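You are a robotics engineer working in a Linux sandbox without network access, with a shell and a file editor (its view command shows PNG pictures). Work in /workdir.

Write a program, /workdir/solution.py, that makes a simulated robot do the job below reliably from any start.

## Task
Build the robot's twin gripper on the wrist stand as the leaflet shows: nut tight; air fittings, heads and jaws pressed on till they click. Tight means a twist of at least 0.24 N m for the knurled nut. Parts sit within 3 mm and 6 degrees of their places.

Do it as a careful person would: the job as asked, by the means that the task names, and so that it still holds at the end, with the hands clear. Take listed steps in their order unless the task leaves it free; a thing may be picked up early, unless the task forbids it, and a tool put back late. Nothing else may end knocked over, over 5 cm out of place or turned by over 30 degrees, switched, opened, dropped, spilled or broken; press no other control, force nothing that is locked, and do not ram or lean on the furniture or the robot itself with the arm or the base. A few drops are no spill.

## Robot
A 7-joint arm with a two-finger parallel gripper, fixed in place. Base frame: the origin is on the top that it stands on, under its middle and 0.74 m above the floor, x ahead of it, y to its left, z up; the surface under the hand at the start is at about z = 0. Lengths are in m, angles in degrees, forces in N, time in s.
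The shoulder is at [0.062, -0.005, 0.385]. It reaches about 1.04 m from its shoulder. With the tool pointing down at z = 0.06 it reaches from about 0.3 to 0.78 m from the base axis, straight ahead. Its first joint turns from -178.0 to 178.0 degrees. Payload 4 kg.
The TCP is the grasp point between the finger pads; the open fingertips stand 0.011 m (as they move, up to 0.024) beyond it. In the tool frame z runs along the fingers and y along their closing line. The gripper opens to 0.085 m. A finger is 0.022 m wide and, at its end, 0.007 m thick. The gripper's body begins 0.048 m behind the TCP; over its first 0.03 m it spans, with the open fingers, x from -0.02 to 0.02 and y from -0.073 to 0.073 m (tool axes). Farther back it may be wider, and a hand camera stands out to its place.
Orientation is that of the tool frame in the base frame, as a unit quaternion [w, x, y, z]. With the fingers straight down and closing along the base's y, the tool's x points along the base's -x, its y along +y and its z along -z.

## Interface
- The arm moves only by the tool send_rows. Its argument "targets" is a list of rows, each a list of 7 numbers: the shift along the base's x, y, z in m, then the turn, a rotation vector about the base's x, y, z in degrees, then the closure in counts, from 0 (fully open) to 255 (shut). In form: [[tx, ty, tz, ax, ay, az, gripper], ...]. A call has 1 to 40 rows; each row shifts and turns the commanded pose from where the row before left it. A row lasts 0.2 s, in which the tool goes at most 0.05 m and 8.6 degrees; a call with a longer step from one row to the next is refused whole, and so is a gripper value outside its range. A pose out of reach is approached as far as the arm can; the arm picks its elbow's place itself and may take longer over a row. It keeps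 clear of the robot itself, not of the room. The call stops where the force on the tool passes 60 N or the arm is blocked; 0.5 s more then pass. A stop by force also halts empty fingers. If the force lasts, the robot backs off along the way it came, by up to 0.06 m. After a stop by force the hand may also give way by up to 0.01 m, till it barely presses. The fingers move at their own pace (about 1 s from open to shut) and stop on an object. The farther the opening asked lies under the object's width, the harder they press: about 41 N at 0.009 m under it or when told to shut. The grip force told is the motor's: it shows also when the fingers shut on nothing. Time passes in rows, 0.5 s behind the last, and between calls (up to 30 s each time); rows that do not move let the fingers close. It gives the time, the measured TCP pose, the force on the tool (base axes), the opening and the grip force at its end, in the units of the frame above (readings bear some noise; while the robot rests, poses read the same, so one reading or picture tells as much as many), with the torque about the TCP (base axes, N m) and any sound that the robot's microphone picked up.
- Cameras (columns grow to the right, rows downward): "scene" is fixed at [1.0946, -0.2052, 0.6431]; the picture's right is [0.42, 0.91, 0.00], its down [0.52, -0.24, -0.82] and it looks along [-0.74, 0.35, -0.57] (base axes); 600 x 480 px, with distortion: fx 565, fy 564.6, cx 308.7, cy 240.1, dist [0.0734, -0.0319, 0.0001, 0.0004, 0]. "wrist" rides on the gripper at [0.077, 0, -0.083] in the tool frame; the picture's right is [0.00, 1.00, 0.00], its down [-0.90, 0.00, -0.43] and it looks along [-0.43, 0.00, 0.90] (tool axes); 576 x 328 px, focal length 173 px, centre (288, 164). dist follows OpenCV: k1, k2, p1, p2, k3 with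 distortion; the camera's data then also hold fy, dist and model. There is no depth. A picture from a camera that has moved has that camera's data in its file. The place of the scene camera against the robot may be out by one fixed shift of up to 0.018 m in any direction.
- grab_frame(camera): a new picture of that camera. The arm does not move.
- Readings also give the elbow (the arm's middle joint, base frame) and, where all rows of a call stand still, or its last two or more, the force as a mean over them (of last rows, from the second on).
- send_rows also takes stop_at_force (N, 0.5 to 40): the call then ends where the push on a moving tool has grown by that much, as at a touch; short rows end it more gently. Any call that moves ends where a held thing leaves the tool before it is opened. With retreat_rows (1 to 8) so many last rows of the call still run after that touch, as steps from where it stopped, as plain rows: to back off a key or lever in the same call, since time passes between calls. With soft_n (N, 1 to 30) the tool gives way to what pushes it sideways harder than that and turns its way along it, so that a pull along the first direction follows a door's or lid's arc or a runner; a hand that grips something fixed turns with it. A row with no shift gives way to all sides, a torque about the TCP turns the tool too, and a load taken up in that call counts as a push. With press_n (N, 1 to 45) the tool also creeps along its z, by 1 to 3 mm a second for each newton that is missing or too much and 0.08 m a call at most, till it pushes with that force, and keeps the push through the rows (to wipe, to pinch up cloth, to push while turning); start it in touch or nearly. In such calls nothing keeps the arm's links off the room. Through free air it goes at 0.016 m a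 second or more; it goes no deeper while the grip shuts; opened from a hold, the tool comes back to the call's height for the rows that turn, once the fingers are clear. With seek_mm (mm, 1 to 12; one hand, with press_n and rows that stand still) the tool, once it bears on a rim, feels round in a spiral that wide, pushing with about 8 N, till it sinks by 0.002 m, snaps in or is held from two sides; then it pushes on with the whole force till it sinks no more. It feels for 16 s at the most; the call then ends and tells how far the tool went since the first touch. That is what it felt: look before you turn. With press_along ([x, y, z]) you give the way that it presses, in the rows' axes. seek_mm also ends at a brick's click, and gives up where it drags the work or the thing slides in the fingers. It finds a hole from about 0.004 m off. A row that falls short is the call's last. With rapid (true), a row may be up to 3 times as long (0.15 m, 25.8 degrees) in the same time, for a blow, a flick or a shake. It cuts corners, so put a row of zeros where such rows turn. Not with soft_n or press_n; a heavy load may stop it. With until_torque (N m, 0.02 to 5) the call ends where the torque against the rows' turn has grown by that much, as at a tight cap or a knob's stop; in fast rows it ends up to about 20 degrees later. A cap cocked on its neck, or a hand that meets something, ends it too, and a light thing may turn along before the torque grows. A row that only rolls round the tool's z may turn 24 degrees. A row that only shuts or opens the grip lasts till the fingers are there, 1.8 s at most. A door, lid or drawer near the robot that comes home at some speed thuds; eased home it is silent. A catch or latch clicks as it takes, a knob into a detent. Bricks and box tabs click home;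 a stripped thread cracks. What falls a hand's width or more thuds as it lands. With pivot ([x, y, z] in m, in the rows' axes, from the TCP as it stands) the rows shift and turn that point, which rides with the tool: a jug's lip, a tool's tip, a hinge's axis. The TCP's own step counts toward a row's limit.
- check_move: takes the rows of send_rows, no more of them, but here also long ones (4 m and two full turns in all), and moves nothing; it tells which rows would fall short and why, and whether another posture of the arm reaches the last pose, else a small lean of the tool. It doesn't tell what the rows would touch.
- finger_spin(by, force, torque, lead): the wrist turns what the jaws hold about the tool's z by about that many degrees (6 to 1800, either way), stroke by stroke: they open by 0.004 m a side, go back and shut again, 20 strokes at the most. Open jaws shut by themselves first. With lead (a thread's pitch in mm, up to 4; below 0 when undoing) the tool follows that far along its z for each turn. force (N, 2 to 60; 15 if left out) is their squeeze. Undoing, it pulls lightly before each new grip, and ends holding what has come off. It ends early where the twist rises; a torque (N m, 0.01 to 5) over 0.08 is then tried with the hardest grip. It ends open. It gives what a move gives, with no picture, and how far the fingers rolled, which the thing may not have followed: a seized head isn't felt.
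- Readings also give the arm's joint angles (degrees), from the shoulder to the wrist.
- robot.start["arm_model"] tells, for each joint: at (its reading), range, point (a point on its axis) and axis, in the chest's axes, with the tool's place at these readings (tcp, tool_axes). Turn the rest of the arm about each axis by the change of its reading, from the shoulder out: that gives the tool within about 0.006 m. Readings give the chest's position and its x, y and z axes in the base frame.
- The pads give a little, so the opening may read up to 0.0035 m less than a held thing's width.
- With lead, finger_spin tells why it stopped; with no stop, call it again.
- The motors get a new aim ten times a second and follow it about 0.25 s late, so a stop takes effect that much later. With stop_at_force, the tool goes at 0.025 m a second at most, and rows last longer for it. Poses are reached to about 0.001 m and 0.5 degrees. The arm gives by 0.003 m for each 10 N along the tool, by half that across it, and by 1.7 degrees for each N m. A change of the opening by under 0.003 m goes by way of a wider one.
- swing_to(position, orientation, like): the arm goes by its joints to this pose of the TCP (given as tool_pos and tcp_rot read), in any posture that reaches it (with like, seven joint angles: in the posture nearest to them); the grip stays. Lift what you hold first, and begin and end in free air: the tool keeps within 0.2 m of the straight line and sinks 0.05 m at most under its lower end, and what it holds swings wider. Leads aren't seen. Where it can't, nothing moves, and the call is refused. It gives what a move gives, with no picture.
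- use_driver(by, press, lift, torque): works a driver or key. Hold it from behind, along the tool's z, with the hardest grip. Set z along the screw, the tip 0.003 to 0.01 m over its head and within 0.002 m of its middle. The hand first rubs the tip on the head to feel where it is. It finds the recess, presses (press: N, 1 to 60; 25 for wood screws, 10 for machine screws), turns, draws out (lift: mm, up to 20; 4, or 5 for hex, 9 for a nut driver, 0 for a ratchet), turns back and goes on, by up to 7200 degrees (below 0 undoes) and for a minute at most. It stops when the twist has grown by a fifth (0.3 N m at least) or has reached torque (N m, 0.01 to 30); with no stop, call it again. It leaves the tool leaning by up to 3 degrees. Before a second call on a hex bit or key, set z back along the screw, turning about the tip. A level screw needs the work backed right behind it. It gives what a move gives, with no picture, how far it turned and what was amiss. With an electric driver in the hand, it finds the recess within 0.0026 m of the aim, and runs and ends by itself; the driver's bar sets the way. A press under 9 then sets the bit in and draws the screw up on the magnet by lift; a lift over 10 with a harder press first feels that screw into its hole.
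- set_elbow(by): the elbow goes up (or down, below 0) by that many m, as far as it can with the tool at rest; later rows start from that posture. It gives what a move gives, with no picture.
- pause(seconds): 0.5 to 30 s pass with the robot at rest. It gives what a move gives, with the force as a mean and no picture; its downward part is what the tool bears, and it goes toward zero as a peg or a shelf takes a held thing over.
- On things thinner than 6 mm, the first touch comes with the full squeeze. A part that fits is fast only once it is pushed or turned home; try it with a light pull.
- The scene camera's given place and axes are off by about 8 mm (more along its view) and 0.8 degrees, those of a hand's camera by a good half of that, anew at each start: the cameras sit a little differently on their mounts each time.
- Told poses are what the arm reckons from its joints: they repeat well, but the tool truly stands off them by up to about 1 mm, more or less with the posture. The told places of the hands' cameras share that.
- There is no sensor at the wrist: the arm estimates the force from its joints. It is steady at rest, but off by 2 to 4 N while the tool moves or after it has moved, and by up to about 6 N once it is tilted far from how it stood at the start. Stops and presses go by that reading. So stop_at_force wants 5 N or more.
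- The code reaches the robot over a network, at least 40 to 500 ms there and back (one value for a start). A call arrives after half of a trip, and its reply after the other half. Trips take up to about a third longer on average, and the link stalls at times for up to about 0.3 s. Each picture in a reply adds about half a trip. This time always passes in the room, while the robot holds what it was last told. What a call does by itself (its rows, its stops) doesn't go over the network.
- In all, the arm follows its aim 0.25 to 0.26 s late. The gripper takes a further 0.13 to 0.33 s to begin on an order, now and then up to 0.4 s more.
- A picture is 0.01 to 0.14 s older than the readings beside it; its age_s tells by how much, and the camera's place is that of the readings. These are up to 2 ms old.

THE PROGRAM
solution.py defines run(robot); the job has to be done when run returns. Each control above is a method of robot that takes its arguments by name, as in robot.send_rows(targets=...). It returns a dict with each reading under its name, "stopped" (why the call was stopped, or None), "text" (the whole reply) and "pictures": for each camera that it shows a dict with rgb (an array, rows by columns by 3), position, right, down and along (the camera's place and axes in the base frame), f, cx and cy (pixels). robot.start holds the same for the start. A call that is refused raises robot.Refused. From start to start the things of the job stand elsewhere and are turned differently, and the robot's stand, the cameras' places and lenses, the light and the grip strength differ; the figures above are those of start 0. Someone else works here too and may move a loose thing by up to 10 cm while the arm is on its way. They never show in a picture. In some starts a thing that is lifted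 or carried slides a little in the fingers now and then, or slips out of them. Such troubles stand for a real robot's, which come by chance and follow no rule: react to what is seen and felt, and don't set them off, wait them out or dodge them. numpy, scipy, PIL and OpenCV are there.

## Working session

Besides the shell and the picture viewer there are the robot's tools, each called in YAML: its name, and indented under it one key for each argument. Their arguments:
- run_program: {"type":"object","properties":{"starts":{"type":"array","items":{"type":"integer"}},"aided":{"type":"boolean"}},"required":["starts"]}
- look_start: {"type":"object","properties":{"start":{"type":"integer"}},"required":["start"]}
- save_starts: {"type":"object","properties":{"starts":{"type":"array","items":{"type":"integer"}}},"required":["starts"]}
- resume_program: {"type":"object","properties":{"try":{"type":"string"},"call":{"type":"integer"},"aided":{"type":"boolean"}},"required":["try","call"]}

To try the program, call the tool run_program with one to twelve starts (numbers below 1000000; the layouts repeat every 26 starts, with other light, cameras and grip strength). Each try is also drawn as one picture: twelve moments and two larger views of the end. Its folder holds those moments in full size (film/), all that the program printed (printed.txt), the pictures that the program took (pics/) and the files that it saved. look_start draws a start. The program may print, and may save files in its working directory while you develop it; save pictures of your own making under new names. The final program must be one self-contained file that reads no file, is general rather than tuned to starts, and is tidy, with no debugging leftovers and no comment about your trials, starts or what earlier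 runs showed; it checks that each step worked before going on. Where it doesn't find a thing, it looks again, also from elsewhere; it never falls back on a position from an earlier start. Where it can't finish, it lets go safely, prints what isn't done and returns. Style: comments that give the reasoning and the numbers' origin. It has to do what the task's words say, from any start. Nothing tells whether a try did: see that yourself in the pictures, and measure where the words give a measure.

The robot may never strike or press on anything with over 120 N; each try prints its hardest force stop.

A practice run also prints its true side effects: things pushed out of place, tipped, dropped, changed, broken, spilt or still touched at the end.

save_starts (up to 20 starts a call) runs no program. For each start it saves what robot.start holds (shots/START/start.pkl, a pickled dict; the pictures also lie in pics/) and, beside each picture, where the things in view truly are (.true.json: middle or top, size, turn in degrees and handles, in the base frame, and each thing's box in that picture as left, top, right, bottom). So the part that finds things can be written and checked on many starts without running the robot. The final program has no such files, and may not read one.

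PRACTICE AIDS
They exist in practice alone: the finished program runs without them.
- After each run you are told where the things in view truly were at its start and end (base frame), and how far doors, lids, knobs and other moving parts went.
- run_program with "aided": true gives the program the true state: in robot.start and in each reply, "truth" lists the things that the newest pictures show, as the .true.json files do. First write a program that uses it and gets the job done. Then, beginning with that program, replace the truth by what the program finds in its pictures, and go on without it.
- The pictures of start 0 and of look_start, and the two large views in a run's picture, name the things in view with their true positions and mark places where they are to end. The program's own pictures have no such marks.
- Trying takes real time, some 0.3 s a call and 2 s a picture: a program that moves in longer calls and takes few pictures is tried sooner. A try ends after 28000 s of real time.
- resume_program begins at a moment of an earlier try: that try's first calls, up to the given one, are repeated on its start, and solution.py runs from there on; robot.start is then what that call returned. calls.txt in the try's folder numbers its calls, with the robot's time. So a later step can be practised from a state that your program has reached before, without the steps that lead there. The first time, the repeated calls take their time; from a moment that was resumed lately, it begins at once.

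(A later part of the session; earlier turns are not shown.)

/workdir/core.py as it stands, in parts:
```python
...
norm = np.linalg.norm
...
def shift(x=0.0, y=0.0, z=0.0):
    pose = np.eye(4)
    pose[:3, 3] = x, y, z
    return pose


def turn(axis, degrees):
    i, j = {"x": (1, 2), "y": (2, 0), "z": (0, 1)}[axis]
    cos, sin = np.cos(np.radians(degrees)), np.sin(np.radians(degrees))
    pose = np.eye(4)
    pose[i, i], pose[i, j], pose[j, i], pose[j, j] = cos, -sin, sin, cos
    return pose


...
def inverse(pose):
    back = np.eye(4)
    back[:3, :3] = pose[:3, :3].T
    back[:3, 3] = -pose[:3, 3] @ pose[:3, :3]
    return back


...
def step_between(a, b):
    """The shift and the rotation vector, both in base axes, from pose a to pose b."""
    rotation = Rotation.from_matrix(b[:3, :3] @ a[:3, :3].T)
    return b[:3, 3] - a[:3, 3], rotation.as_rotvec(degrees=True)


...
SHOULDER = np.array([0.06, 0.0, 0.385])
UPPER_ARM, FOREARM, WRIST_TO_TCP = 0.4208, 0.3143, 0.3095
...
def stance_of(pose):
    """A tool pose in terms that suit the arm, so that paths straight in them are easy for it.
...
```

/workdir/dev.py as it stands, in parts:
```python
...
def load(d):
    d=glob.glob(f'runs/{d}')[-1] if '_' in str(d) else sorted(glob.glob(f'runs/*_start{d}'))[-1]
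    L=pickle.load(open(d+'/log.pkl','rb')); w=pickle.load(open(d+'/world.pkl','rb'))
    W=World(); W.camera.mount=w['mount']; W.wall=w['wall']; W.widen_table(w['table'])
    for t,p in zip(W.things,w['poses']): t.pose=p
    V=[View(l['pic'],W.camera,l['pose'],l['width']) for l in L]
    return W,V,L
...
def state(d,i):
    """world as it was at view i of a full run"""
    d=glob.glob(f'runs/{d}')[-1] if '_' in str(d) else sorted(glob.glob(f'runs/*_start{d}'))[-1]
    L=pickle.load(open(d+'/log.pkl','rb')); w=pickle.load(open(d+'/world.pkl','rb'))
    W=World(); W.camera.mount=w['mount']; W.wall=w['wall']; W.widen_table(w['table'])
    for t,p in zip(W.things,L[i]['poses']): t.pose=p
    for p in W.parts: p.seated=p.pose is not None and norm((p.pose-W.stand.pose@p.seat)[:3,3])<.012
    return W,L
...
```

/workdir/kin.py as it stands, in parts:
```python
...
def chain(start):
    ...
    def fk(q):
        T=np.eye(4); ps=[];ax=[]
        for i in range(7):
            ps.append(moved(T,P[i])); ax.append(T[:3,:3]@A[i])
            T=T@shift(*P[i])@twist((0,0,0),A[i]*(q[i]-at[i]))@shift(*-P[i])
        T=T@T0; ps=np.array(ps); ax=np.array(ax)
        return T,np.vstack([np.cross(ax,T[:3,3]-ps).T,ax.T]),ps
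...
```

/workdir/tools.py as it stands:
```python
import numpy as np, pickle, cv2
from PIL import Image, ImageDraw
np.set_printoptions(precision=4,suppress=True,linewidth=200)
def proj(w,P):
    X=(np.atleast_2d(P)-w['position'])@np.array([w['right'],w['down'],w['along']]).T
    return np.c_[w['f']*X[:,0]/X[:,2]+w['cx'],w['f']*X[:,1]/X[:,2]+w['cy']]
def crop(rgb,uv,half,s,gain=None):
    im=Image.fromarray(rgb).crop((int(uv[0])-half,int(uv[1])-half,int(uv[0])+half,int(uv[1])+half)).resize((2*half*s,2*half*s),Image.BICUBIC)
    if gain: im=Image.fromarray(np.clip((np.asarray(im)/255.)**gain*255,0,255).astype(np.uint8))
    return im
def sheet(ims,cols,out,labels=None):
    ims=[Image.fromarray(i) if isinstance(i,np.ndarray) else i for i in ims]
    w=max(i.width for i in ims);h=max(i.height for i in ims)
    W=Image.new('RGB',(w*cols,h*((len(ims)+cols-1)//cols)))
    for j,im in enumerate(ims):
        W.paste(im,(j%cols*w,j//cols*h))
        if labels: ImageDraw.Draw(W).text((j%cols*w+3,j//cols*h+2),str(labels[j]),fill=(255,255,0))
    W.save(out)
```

```bash
cd /workdir; awk '/STEP carrier/{f=1} f' runs/024_start176/log.txt | cut -c1-230 | grep -v -E "^\[.*\] (seat|height)" | head -120
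```

```text
[72 140s] STEP carrier bar cpu 35
[80 181s] confirm v16 knurled nut [613.2 341.8   0.1] moved [0. 0. 0.] err (array([ 0.2, -0.1,  0.1]), 0) cost 7.0 lean 5 spin 60 seat False w35.5 off0 pitch 0
[83 187s] closed 36.0 None F [ 0.3 -1.3  0.2]
[84 187s] grasped v17 [-0.   0.  -0.9] 0.76 err (array([-0.1, -0.2,  0.1]), 0)
[87 192s] held v18 [ 0.1 -0.1 -0.2] 0.74  [ 0.6  0.2 -1.5] 0.75 err (array([0.1, 0.8, 0.3]), 0)
[89 197s]   * send_rows {'stop_at_force': 8} stopped in row 11: the force on the tool changed by as much as was asked; the commanded pose now lies on the row's line, as far along as the tool got None
[89 197s] push [0.2 0.1 0.1] aim [0. 0. 0.] F [-0.3 -1.  -0.2]  36.0
[96 206s] confirm v19 blue gripper head [578.5 398.    0.1] moved [ 0.2 -0.6  0. ] err (array([ 0.7, -0.6, -0.5]), -0.0) cost 6.5 lean 0 spin 1 seat False w42 off0 pitch 0
[99 212s] closed 42.0 None F [ 0.2  0.1 -0.1]
[100 212s] grasped v20 [ 0.5 -0.1  0. ] 0.63 err (array([ 0.6, -0.2, -0.9]), -0.1)
[103 217s] held v21 [0.4 0.3 0. ] 0.67  [ 0.5  0.4 -0. ] 0.67 err (array([ 0.2, -0.3, -0.9]), 0.1)
[105 222s]   * send_rows {'stop_at_force': 8} stopped in row 11: the force on the tool changed by as much as was asked; the commanded pose now lies on the row's line, as far along as the tool got None
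[105 222s] push [ 0.1 -0.  -1. ] aim [ 0.  0. -1.] F [-1.1 -0.8 -2.4]  42.0
[117 240s] confirm v22 carrier bar [772.2 531.1   0.1] moved [ 0.6 -0.2  0. ] err (array([-0.2, -0.1, -0.4]), -0.0) cost 13.7 lean 50 spin 55 seat False w44 off20 pitch 0
[120 246s] closed 44.0 None F [-0.2 -0.8 -2.3]
[121 246s] grasped v23 [ 0.1 -0.6 -0.1] 0.85 err (array([-0.2,  0.5, -0.6]), -0.3)
[135 273s] held v24 [ 0.4 -0.1  0.1] 0.87  [ 0.7 -0.2  0.2] 0.86 err (array([ 0.2,  0.2, -0.3]), -0.2)
[137 277s]   * send_rows {'stop_at_force': 8} stopped in row 12: the force on the tool changed by as much as was asked; the commanded pose now lies on the row's line, as far along as the tool got None
[137 277s] push [ 0.8  0.  -0.6] aim [ 0.   0.  -0.6] F [-0.3 -2.  -5.8]  44.0
[148 292s] confirm v25 carrier bar [ 480.  -160.     0.1] moved [-0.1  0.1  0. ] err (array([-0.1,  0.1, -0.4]), -0.1) cost 1.1 lean 0 spin -59 seat True w44 off0 pitch 0
[151 299s] closed 44.0 None F [-1.4 -1.3 -0.3]
[152 299s] grasped v26 [-0.  -0.2  0.6] 0.65 err (array([ 0. , -0. , -0.4]), -0.3)
[158 311s] held v27 [ 0.4  0.  -0. ] 0.75  [ 0.5  0.1 -0.1] 0.75 err (array([ 0. , -0. , -0.4]), -0.2)
[159 312s] push [-0.1 -0.2 39.4] aim [ 0.  0. 40.] F [-0.5  0.1 -4.2]  44.0
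[160 318s]   * send_rows {'stop_at_force': 10} stopped in row 25: the force on the tool changed by as much as was asked; the commanded pose now lies on the row's line, as far along as the tool got None
[160 318s] push [0.1 0.2 0. ] aim [ 0.  0. -0.] F [-1.1 -0.1 -2.5]  44.0
[163 321s] STEP thick washer cpu 91
[167 328s] confirm v29 thick washer [404.  170.1   0.1] moved [ 0.2 -0.1  0. ] err (array([0.2, 0. , 0.1]), 0) cost 2.7 lean 10 spin -8 seat True w30 off0 pitch 0
[170 334s] closed 30.0 None F [-1.7  0.2 -1.1]
[171 334s] grasped v30 [-0. -0. -0.] 0.07 err (array([0.1, 0.6, 0.1]), 0)
[173 338s] PRINT Trying again: the grasp on the thick washer failed.
[193 372s] recovered v34 thick washer 0 (array([403.7, 170.6,   0.1]), 'up', [0.0, 0.0, 1.0], 'flat', np.True_, 'err', (array([-0.3,  0.6,  0.1]), 0)) cpu 98
[200 390s] confirm v35 thick washer [403.7 170.6   0.1] moved [ 0.2 -0.   0. ] err (array([-0.1,  0.6,  0.1]), 0) cost 3.2 lean 15 spin 15 seat True w30 off0 pitch 0
[203 396s] closed 0.0 None F [-0.6 -0.4 -2.2]
[205 400s] PRINT Trying again: the grasp on the thick washer failed.
[221 425s] recovered v39 thick washer 0 (array([369.5, 227.8,   0.1]), 'up', [0.0, 0.0, 1.0], 'flat', np.True_, 'err', (array([-0.5,  0.8,  0.1]), 0)) cpu 105
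[226 434s] confirm v40 thick washer [369.5 227.8   0.1] moved [ 0.3 -0.6  0. ] err (array([-0.2,  0.2,  0.1]), 0) cost 1.8 lean 0 spin -65 seat True w30 off0 pitch 0
[229 440s] closed 30.0 None F [-0.6  0.2 -0.1]
[230 440s] grasped v41 [-0.1  0.3 -0.8] 0.79 err (array([-0.4, -0.4,  0.2]), 0)
[233 445s] held v42 [ 0.1 -0.  -0. ] 0.9  [ 0.3  0.1 -0.4] 0.84 err (array([-0.1, -0. ,  0.4]), 0)
[234 446s] push [ 0.   0.  27.6] aim [ 0.  0. 28.] F [-0.4 -0.2 -0.2]  30.0
[235 451s]   * send_rows {'stop_at_force': 10} stopped in row 19: the force on the tool changed by as much as was asked; the commanded pose now lies on the row's line, as far along as the tool got None
[235 451s] push [0.3 0.5 0.5] aim [0.  0.  0.4] F [-1.3  0.2 -0.4]  30.0
[238 454s] STEP knurled nut cpu 107
[242 458s] confirm v44 knurled nut [420.  440.    0.1] moved [ 1.1 -0.4  0. ] err (array([ 0.1, -0.4,  0.1]), 0) cost 0.7 lean 0 spin -26 seat True w35.5 off0 pitch 0
[245 465s] closed 36.0 None F [-1.1  0.2 -0.8]
[246 465s] grasped v45 [-0.  -0.1 -0.6] 0.75 err (array([-0. , -0.3,  0.1]), 0)
[249 469s] held v46 [-0.2  0.2  0.1] 0.72  [-0.7  0.   1.8] 0.73 err (array([0.2, 0.5, 0. ]), 0)
[250 471s] push [ 0.4 -0.3  9.2] aim [0. 0. 9.] F [-1.8  0.6 -1.7]  36.0
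[251 474s]   * send_rows {'stop_at_force': 10} stopped in row 9: the force on the tool changed by as much as was asked; the commanded pose now lies on the row's line, as far along as the tool got None
[251 474s] push [0.2 0.1 0.8] aim [0.  0.  0.8] F [-1.8  0.2  0.4]  36.0
[258 549s] push [-0.5 -0.1 -4.3] aim [-0.5 -0.1 -4.3] F [-1.3 -1.  -1. ]  54.0
[259 610s] push [-0.7  0.2 -6.8] aim [-0.7  0.2 -6.8] F [-0.9 -0.4 -2.2]  54.0
[260 666s]   * finger_spin {'by': 1800, 'force': 15, 'torque': 0.3, 'lead': 1.5} the twist at the wrist rose to the torque asked for None
[260 666s] push [-0.9 -0.5 -9.8] aim [-0.9 -0.5 -9.8] F [-0.4 -0.7 -2.2]  54.0
[264 670s] STEP air fitting cpu 107
[268 677s] confirm v49 air fitting [462.3 328.    0. ] moved [ 0.1 -0.9  0. ] err (array([ 0.4, -1. , -0.4]), 0) cost 0.7 lean 0 spin -64 seat True w16.5 off0 pitch 0
[271 683s] closed 17.3 None F [-1.6 -0.6  0.5]
[272 683s] grasped v50 [-0.   0.5  0.5] 0.58 err (array([ 0.1,  0.4, -0.4]), 0)
[275 687s] held v51 [-0.1  0.1  0. ] 0.66  [0.5 0.3 1.1] 0.68 err (array([-0.3,  0.5, -0.1]), 0)
[276 689s] push [-0.1 -0.  14.2] aim [ 0.  0. 14.] F [-1.8 -0.5 -1.6]  17.3
[277 691s] push [0.2 0.5 3.8] aim [0. 0. 3.] F [-0.9  0.8 -0.2]  17.3
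[278 693s]   * send_rows {} None snap
[278 693s] push [0.3 0.9 0.8] aim [ 0.  0. -4.] F [-2.9  0.7  5.6] snap 17.3
[281 696s] STEP air fitting cpu 108
[284 700s] confirm v53 air fitting [644.9 207.2   0. ] moved [ 0.1 -0.6  0. ] err (array([ 0. , -0.5, -0.4]), 0) cost 0.6 lean 0 spin -63 seat True w16.5 off0 pitch 0
[287 705s] closed 16.8 None F [ 0.2  1.1 -0.1]
[288 705s] grasped v54 [0.2 0.9 0.9] 0.68 err (array([-0.4,  0.1, -0.6]), 0)
[289 709s]   * send_rows {} stopped in row 13: the held thing left the tool; the commanded pose is now the measured one thud
[290 710s] PRINT Trying again: the air fitting slipped out of the fingers.
[305 732s] recovered v58 air fitting 0 (array([591.7, 208. ,   8.2]), 'up', [-1.0, 0.0, 0.0], 'flat', np.True_, 'err', (array([-0.1,  0. ,  0.2]), 0)) cpu 113
[311 744s] confirm v59 air fitting [591.7 208.    8.2] moved [ 0.  -0.3  0. ] err (array([0. , 0.2, 0.2]), 0) cost 12.7 lean 0 spin -42 seat False w16.5 off0 pitch 90
[314 749s] closed 16.5 None F [-1.5  1.   2.3]
[315 749s] grasped v60 [ 0.1  0.2 -0.8] 0.69 err (array([0. , 0.1, 0.2]), 0)
[318 755s] held v61 [ 0.2  0.  -0. ] 0.65  [ 1.5  0.4 -1.9] 0.7 err (array([-0.3, -0.4,  0.4]), 0)
[320 759s]   * send_rows {'stop_at_force': 8} stopped in row 12: the force on the tool changed by as much as was asked; the commanded pose now lies on the row's line, as far along as the tool got None
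[320 759s] push [0.9 0.2 0.3] aim [0.  0.  0.4] F [-1.4 -0.3 -0.1] snapthud 16.0
[326 766s] confirm v62 air fitting [441.5 420.    8.2] moved [ 0.6 -1.2  0. ] err (array([ 0.6, -0.4,  0.2]), 0) cost 10.7 lean 30 spin -36 seat False w16.5 off0 pitch 0
[329 772s] closed 14.7 None F [-1.2 -0.8  0.2]
[330 772s] grasped v63 [-0.   0.3  0.7] 0.68 err (array([ 0.4, -0.9,  0.1]), 0)
[337 788s] held v64 [ 0.  -0.1 -0. ] 0.66  [ 0.9 -0.5 -0.5] 0.73 err (array([-0.3,  0. ,  0.1]), 0)
[339 793s]   * send_rows {'stop_at_force': 8} stopped in row 12: the force on the tool changed by as much as was asked; the commanded pose now lies on the row's line, as far along as the tool got None
[339 793s] push [1.  0.4 0.3] aim [0.  0.  0.2] F [ 0.9 -0.1 -4.2] snapthud 14.7
[346 807s] confirm v65 air fitting [460. 420.   0.] moved [-2.3 -1.2  0. ] err (array([-0.3, -0.2, -0.4]), 0) cost 0.6 lean 0 spin -41 seat True w16.5 off0 pitch 0
[349 813s] closed 16.8 None F [-1.2  0.5 -1.8]
[350 813s] grasped v66 [-0.  -0.9 -0. ] 0.67 err (array([-0.4, -0.2, -0.4]), 0)
[353 818s] held v67 [-0.   0.1 -0.1] 0.63  [-0.1  0.  -0.4] 0.65 err (array([0.3, 0.5, 0.3]), 0)
[354 820s] push [ 0.1  0.2 14.1] aim [ 0.  0. 14.] F [-1.2  0.8 -2. ]  16.8
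[355 822s] push [ 0.5 -0.2  3.7] aim [0. 0. 3.] F [-1.9 -2.  -0.5]  16.8
[356 824s]   * send_rows {} None snap
[356 824s] push [-0.2 -0.4  0.4] aim [ 0.  0. -4.] F [-3.9 -0.8  7.6] snap 16.8
[357 825s]   * send_rows {} None pop
[363 837s]   * send_rows {} None snap
[363 837s] pressed [ 0.6  0.1 -0.4] aim [ 0.   0.  -5.2] F [-3.  -0.9  7.6] snappopsnap 0.0
[365 840s] STEP blue gripper head cpu 116
[368 845s] confirm v69 blue gripper head [280.  400.    0.1] moved [1.4 0.1 0. ] err (array([ 1.4,  0.1, -0.5]), 0.1) cost 2.2 lean 5 spin -1 seat True w42 off0 pitch 0
[371 851s] closed 42.0 None F [-0.7  1.1 -1.1]
[372 851s] grasped v70 [0.5 0.8 0.1] 0.6 err (array([ 0.1, -0.6, -1. ]), -0.1)
[376 859s] held v71 [0.1 0.3 0.3] 0.59  [ 0.4  0.1 -0.3] 0.62 err (array([-1.1,  0.6, -0.4]), 0.0)
[377 861s] push [ 0.3  0.1 13.3] aim [ 0.  0. 13.] F [-1.5  0.6 -3.6]  42.0
[378 863s] push [0.1 0.4 3.3] aim [0. 0. 3.] F [-1.8  0.4 -4.5]  42.0
[379 864s]   * send_rows {} None snap
[379 864s] push [0.2 0.7 0.2] aim [ 0.  0. -4.] F [-3.3 -0.2  3. ] snap 42.0
[382 867s] STEP orange gripper head cpu 117
[386 873s] confirm v73 orange gripper head [199.7 148.2   0.1] moved [0.1 0.1 0. ] err (array([-0.2,  0.3, -0.5]), -0.1) cost 2.8 lean 15 spin -6 seat True w42 off0 pitch 0
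[389 880s] closed 42.0 None F [-1.  -0.8 -0.5]
[390 880s] grasped v74 [0.3 0.3 0.1] 0.63 err (array([-0.3, -0.1, -0.8]), -0.0)
[392 885s]   * send_rows {} stopped in row 8: the held thing left the tool; the commanded pose is now the measured one None
[393 886s] PRINT Trying again: the orange gripper head slipped out of the fingers.
[410 917s] recovered v78 orange gripper head 0 (array([346.1, 211.2,   0.1]), 'up', [0.0, 0.0, 1.0], 'flat', np.True_, 'err', (array([ 0.1,  0.2, -0.5]), 0.4)) cpu 124
[415 931s] confirm v79 orange gripper head [346.1 211.2   0.1] moved [-0.1 -0.8  0. ] err (array([ 0. , -0.6, -0.5]), 0.1) cost 2.4 lean 5 spin -36 seat True w42 off0 pitch 0
[418 937s] closed 42.0 None F [-1.2  1.1  0.4]
[419 937s] grasped v80 [0.5 1.4 0.2] 0.64 err (array([-1.3,  0.3, -0.9]), 0.0)
[423 943s] held v81 [ 0.3  0.3 -0.1] 0.69  [ 0.3  0.4 -0.1] 0.68 err (array([-0.7,  0.5, -0.7]), 0.0)
[424 945s] push [-0.   0.6 12.3] aim [ 0.  0. 13.] F [-2.3  0.1 -5.6]  42.0
[425 947s] push [-0.1  0.2  2.8] aim [0. 0. 3.] F [-0.9  0.5 -4.3]  42.0
[426 949s]   * send_rows {} None snap
[426 949s] push [-0.6  0.8 -0.6] aim [ 0.  0. -4.] F [-4.7 -0.2  5.4] snap 42.0
[429 952s] STEP black vee jaw cpu 125
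[433 958s] confirm v83 black vee jaw [653.  377.5   0.1] moved [0.3 0.  0. ] err (array([ 0.3, -0.4,  0. ]), 0.4) cost 1.1 lean 5 spin 24 seat True w28 off0 pitch 0
```

View /workdir/runs/024_start176/film.png

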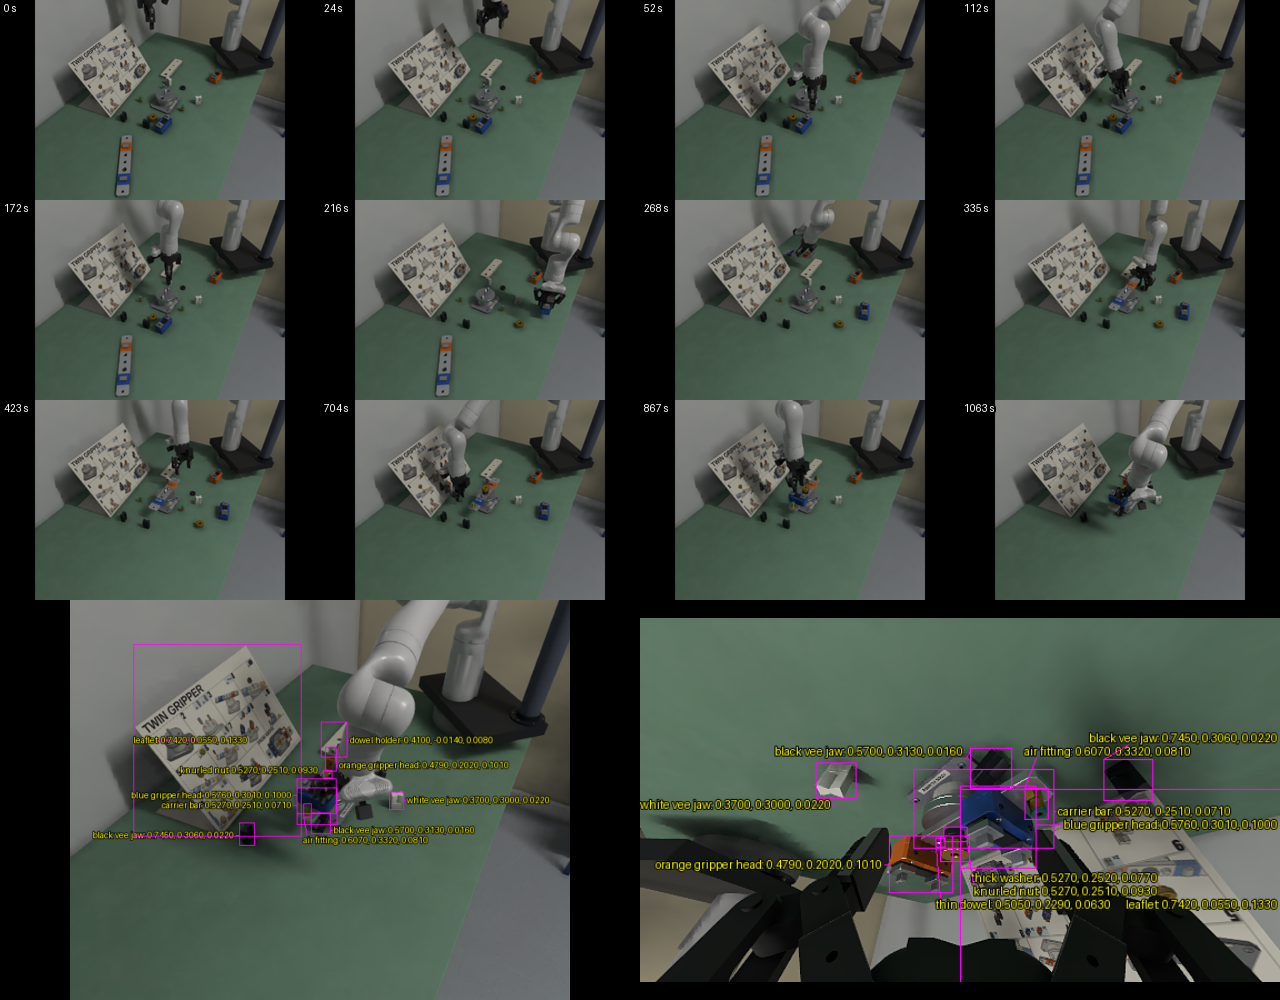

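```bash
cd /workdir; tail -n 28 runs/024_start176/log.txt | cut -c1-260; grep -n -i -E "force|stop" runs/024_start176/calls.txt | cut -c1-200 | tail -8; sed -n 436,462p runs/024_start176/calls.txt | cut -c1-200
```

```text
[426 949s] push [-0.6  0.8 -0.6] aim [ 0.  0. -4.] F [-4.7 -0.2  5.4] snap 42.0
[429 952s] height v82 [ 0.3  0.3 -0.1] 0.8 err (array([-1.1,  0.2, -0.5]), -0.0)
[429 952s] STEP black vee jaw cpu 125
[433 958s] confirm v83 black vee jaw [653.  377.5   0.1] moved [0.3 0.  0. ] err (array([ 0.3, -0.4,  0. ]), 0.4) cost 1.1 lean 5 spin 24 seat True w28 off0 pitch 0
[436 964s] closed 28.0 None F [-0.3  1.  -1.7]
[437 964s] grasped v84 [ 0.2  0.9 -0.8] 0.53 err (array([-0.2, -0.2, -0.2]), 0.4)
[438 967s]   * send_rows {} stopped in row 13: the held thing left the tool; the commanded pose is now the measured one None
[439 969s] PRINT Trying again: the black vee jaw slipped out of the fingers.
[450 988s]   * swing_to {'position': [0.4947, 0.3558, 0.1179], 'orientation': [0.421845211206021, 0.0, 0.906667314132372, -0.0009996332019100024], 'like': [60.94899533210089, 55.17203929642469, 0.0, 113.40897551122288, 0.0, -12.70959252125169, 119.051004667899
[464 1027s] recovered v92 black vee jaw 0 None cpu 148
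[482 1062s] recovered v95 black vee jaw 1 (array([556.7, 297.5,  23.9]), 'up', [0.04, 0.93, -0.36], 'flat', np.False_, 'err', (array([ 0.3, -0.2, -0. ]), -1.7)) cpu 160
[482 1062s] FAIL Traceback (most recent call last):
  File "solution.py", line 2464, in run
    else: s.survey(); s.assemble()
                      ~~~~~~~~~~^^
  File "solution.py", line 2351, in assemble
    self.fit(part)
    ~~~~~~~~^^^^^^
  File "solution.py", line 2303, in fit
    self.take(part, aside)
    ~~~~~~~~~^^^^^^^^^^^^^
  File "solution.py", line 2006, in take
    self.make_room(part, aside)
    ~~~~~~~~~~~~~~^^^^^^^^^^^^^
  File "solution.py", line 2023, in make_room
    raise Stuck(f"there is no way to grasp the {part.kind.name} where it is")
<run_path>.Stuck: there is no way to grasp the black vee jaw where it is

436 964.0 s send_rows
437 964.1 s grab_frame
438 967.3 s send_rows
439 968.6 s send_rows
440 969.5 s send_rows
441 971.5 s send_rows
442 971.6 s grab_frame
443 974.5 s send_rows
444 974.6 s grab_frame
445 977.5 s send_rows
446 979.5 s send_rows
447 981.5 s send_rows
448 981.6 s grab_frame
449 984.3 s send_rows
450 988.3 s swing_to
451 988.5 s grab_frame
452 999.5 s send_rows
453 1001.7 s send_rows
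454 1001.8 s grab_frame
455 1006.9 s send_rows
456 1009.3 s send_rows
457 1010.5 s set_elbow
458 1010.6 s grab_frame
459 1017.0 s send_rows
460 1017.2 s grab_frame
461 1023.2 s send_rows
462 1025.8 s send_rows
```

```bash
cd /workdir; grep "swing_to" runs/024_start176/log.txt | cut -c250-600; grep -c swing_to runs/02[14]_*/calls.txt | grep -v ":0"; python - <<'E'
from dev import *
W,L=state('024_start176',88)
for i in range(85,96):
    l=L[i]; print(i,l['call'],np.round(l['q']),stance_of(l['pose']).round(2),l['pose'][:3,3].round(3))
E
```

```text
5100466789911]} the force on the tool passed its limit at 62 N (the readings are from after the stop); the commanded pose is now the measured one pop
runs/021_start157/calls.txt:1
runs/021_start158/calls.txt:1
runs/021_start161/calls.txt:2
runs/021_start165/calls.txt:1
runs/024_start171/calls.txt:1
runs/024_start176/calls.txt:3
85 442 [ 30.  59.  -7.  56.   8.  62. -18.] [ 32.89   0.64   0.16  -0.6   -3.11 -13.89] [0.616 0.356 0.16 ]
86 444 [ 26.  66. -16.  52.  16.  64.  20.] [32.36  0.66  0.12  0.34 -0.13 27.39] [0.618 0.356 0.115]
87 448 [64. 66. -2. 73. 60. 65. 46.] [ 65.46   0.59   0.12 -49.88   4.84  84.47] [0.511 0.418 0.118]
88 451 [ 74.  56.  25. 108.  55.  25.  69.] [ 57.44   0.44   0.1  -40.46  -4.41 123.17] [0.477 0.28  0.099]
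89 454 [14. 46. -1. 85.  1. 49. 89.] [15.06  0.54  0.16 -0.16  0.02 89.74] [0.583 0.14  0.16 ]
90 458 [ 13.  37.  18. 109. -18.  37.  17.] [ 0.19  0.43  0.16 -0.23 -0.11 -0.08] [0.49 0.   0.16]
91 460 [ 41.  28.  -5. 127.   6.  25.  39.] [45.07  0.33  0.16 -0.11  0.11 45.09] [0.293 0.233 0.16 ]
92 464 [ 25.  28.  14. 127. -15.  26. -29.] [ 14.76   0.33   0.16   0.21   0.14 -44.67] [0.379 0.085 0.16 ]
93 469 [45. 53. -9. 93. 51. 43. 58.] [ 50.79   0.51   0.11 -24.83  -4.22  99.28] [0.498 0.332 0.105]
94 477 [  56.   52.   10.   93.   31.   35. -106.] [ 50.71   0.51   0.11 -24.77  -4.07 -80.74] [0.498 0.331 0.106]
95 482 [ 41.  71. -21.  36.  34.  95.  35.] [ 46.87   0.7    0.16 -16.84  18.24  43.05] [0.535 0.378 0.16 ]
```

```bash
cd /workdir; python - <<'E'
from dev import *
np.set_printoptions(suppress=True,linewidth=200)
for d in ('021_start157','021_start158','021_start161','021_start165','024_start171','024_start176'):
    L=pickle.load(open(f'runs/{d}/log.pkl','rb'))
    lines=open(f'runs/{d}/calls.txt').read().split('\n')
    for k,l in enumerate(lines):
        if 'swing_to' in l:
            c=int(l.split()[0]); i=max(j for j,v in enumerate(L) if v['call']<c)
            print(d,lines[k-1],'|',l)
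            for j in (i,i+1): print('   ',L[j]['call'],np.round(L[j]['q']),stance_of(L[j]['pose']).round(2),'held' if L[j]['held'] else '')
s=pickle.load(open('shots/0/start.pkl','rb'))
for j in s['arm_model']['joints'] if 'joints' in s['arm_model'] else s['arm_model']: print(j)
E
cat kin.py
```

```text
021_start157 182 598.8 s send_rows | 183 606.0 s swing_to
    176 [-27.  63.  -1. 129.  76. -50.  16.] [-25.97   0.31   0.06  49.18  -3.5   85.75] held
    186 [ 12.  42.   2. 114.  -4.  24.  68.] [10.95  0.41  0.1   0.26  0.   64.25] 
021_start158 158 327.8 s send_rows | 159 335.4 s swing_to
    152 [-32.  67.  -4. 138.  66. -48.  35.] [-28.3    0.26   0.05  46.25  -1.24  88.45] held
    164 [ 76.  39.  16. 130. -42.  16.   3.] [ 63.8    0.33   0.1    0.27   0.22 -38.51] 
021_start161 318 767.0 s set_elbow | 319 772.2 s swing_to
    316 [ -5.  43. -12. 128.  68. -14. -13.] [  4.31   0.33   0.11  20.85 -14.08  55.55] 
    325 [ -11.   45.  -21.  128.   49.   -8. -172.] [   4.43    0.33    0.11   20.66  -14.34 -124.58] 
021_start161 379 889.3 s send_rows | 380 896.9 s swing_to
    374 [ 64.  38.  20. 125. -73. -16.  24.] [ 50.59   0.35   0.17 -27.1  -22.41 -50.59] held
    381 [ 82.  36.  44. 124.  29.   4. -78.] [ 50.73   0.35   0.21 -27.1  -22.41 -50.85] 
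021_start165 92 207.7 s send_rows | 93 216.0 s swing_to
    85 [ 44.  71.  -5. 126.  81. -51.  21.] [48.54  0.31  0.05 55.34  1.26 91.44] held
    102 [  92.   44.    4.  116.   -7.   20. -124.] [  90.19    0.4     0.08   -0.18    0.19 -130.18] 
024_start171 299 716.3 s send_rows | 300 723.9 s swing_to
    293 [ 44.  47.   5. 137. -71. -28. -10.] [ 40.18   0.29   0.09 -30.41  -4.96 -80.32] held
    305 [ 12.  40.  -5. 121.  15.  23.  20.] [15.72  0.37  0.1  -2.72  3.86 34.13] 
024_start176 195 380.8 s send_rows | 196 385.1 s swing_to
    193 [ 53.  42.   0. 131.  82.  25.  17.] [ 52.96   0.32   0.11 -24.82  -3.31  97.  ] 
    200 [ 17.  42.  -8. 136.  -5. -12.  22.] [ 22.61   0.29   0.09   3.98 -14.4   15.8 ] 
024_start176 343 798.9 s send_rows | 344 805.3 s swing_to
    337 [ 69.  70.   2. 119. -44. -64.  -8.] [ 67.91   0.35   0.06 -43.99 -39.69 -47.77] held
    346 [ 49.  56.   6.  77.  -7.  48. -36.] [ 46.29   0.58   0.1    0.25  -0.24 -41.24] 
024_start176 449 984.3 s send_rows | 450 988.3 s swing_to
    448 [64. 66. -2. 73. 60. 65. 46.] [ 65.46   0.59   0.12 -49.88   4.84  84.47] 
    451 [ 74.  56.  25. 108.  55.  25.  69.] [ 57.44   0.44   0.1  -40.46  -4.41 123.17] 
at
range
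point
axis
slides
tcp
tool_axes
from tools import *
from core import *
def chain(start):
    m=start['arm_model']; at=np.array(m['at']); P=np.array(m['point'])+start['chest position']; A=np.array(m['axis']); A/=norm(A,axis=1)[:,None]
    T0=shift(*(np.array(m['tcp'])+start['chest position'])); T0[:3,:3]=Rotation.from_matrix(np.array(m['tool_axes']).T).as_matrix()
    def fk(q):
        T=np.eye(4); ps=[];ax=[]
        for i in range(7):
            ps.append(moved(T,P[i])); ax.append(T[:3,:3]@A[i])
            T=T@shift(*P[i])@twist((0,0,0),A[i]*(q[i]-at[i]))@shift(*-P[i])
        T=T@T0; ps=np.array(ps); ax=np.array(ax)
        return T,np.vstack([np.cross(ax,T[:3,3]-ps).T,ax.T]),ps
    return fk
if __name__=='__main__':
  for s in (0,1):
    st=pickle.load(open(f'shots/{s}/start.pkl','rb')); fk=chain(st)
    L=pickle.load(open(f'runs/011_start{s}/log.pkl','rb'))
    for a,b in zip(L,L[1:]):
        q=np.array(a['q']); T=fk(q)[0]; d,r=step_between(a['pose'],b['pose'])
        for i in range(90):
            q=q+np.degrees(np.linalg.pinv(fk(q)[1])@np.r_[d,np.radians(r)]/90)
        print(q.round(1),b['q'])
```

```bash
cd /workdir
python - <<'E'
from kin import *
np.set_printoptions(suppress=True,linewidth=200,precision=3)
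st=pickle.load(open('shots/0/start.pkl','rb')); fk=chain(st); print(st['arm_model']['range'])
q=np.array([30,50,10,100,120,-40,30.]); T,_,ps=fk(q)
q2=q.copy(); q2[4:]=(-20,15,-100); T2=fk(q2)[0]
for a5,a6,a7,c,ax in itertools.product((1,-1),(1,-1),(1,-1),(0,90),'y'):
    W=lambda q: turn('z',a5*q[4])@turn(ax,a6*q[5])@turn('z',a7*q[6]+c)@shift(z=WRIST_TO_TCP)
    P=T@inverse(W(q))@W(q2); d,r=step_between(P,T2)
    if norm(r)<20: print(a5,a6,a7,c,d,r)
q3=q.copy(); q3[4:]=(q[4]-180,-q[5],q[6]-180); print(step_between(T,fk(q3)[0]))
for b in (138,140,142,143,145):
    q[3]=b; T,_,ps=fk(q); print(b,norm(T[:3,3]-WRIST_TO_TCP*T[:3,2]-SHOULDER))
E
```

```text
[[-175.0, 175.0], [-126.0, 126.0], [-175.0, 175.0], [2.0, 145.0], [-175.0, 175.0], [-117.0, 117.0], [-175.0, 175.0]]
-1 -1 -1 0 [-0.     0.001  0.   ] [-0.006 -0.007 -0.001]
(array([0.   , 0.001, 0.   ]), array([-0.008, -0.005, -0.001]))
138 0.28281302547693127
140 0.27183376886076016
142 0.2608642060249171
143 0.2553878293444407
145 0.24446257492758752
```

```bash
cd /workdir && ls && wc -l src/*.py && cat build.sh && cat cfg.json
```

```text
build.sh
cfg.json
col.py
core.py
dev.py
ed.py
fitlib.py
kin.py
m1.py
m2.py
m3.py
m4.py
pics
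runs
shots
solution.py
src
start0
summ.py
t1.py
t10.py
t11.py
t12.py
t13.py
t14.py
t15.py
t2.py
t3.py
t4.py
t5.py
t6.py
t7.py
t8.py
t9.py
tools.py
v
   100 src/10_geometry.py
    75 src/15_colours.py
   236 src/20_shapes.py
   248 src/30_vision.py
   152 src/35_things.py
   160 src/40_arm.py
   403 src/50_world.py
   148 src/60_room.py
   227 src/65_holds.py
   229 src/70_scout.py
   391 src/80_fitter.py
    12 src/90_run.py
    98 src/t_full.py
    20 src/t_post.py
    21 src/t_pull.py
    29 src/t_pull2.py
    32 src/t_snap.py
    19 src/t_survey.py
  2600 total
#!/bin/bash
# usage: build.sh [test-run-file]  -> solution.py ; always refreshes core.py
cd /workdir
cat src/[0-9]*.py > core.py
if [ -n "$1" ]; then cat core.py "$1" > solution.py; else cp core.py solution.py; fi
python -c "import ast;ast.parse(open('solution.py').read())"
{"cap":2500,"poptest":1}
```

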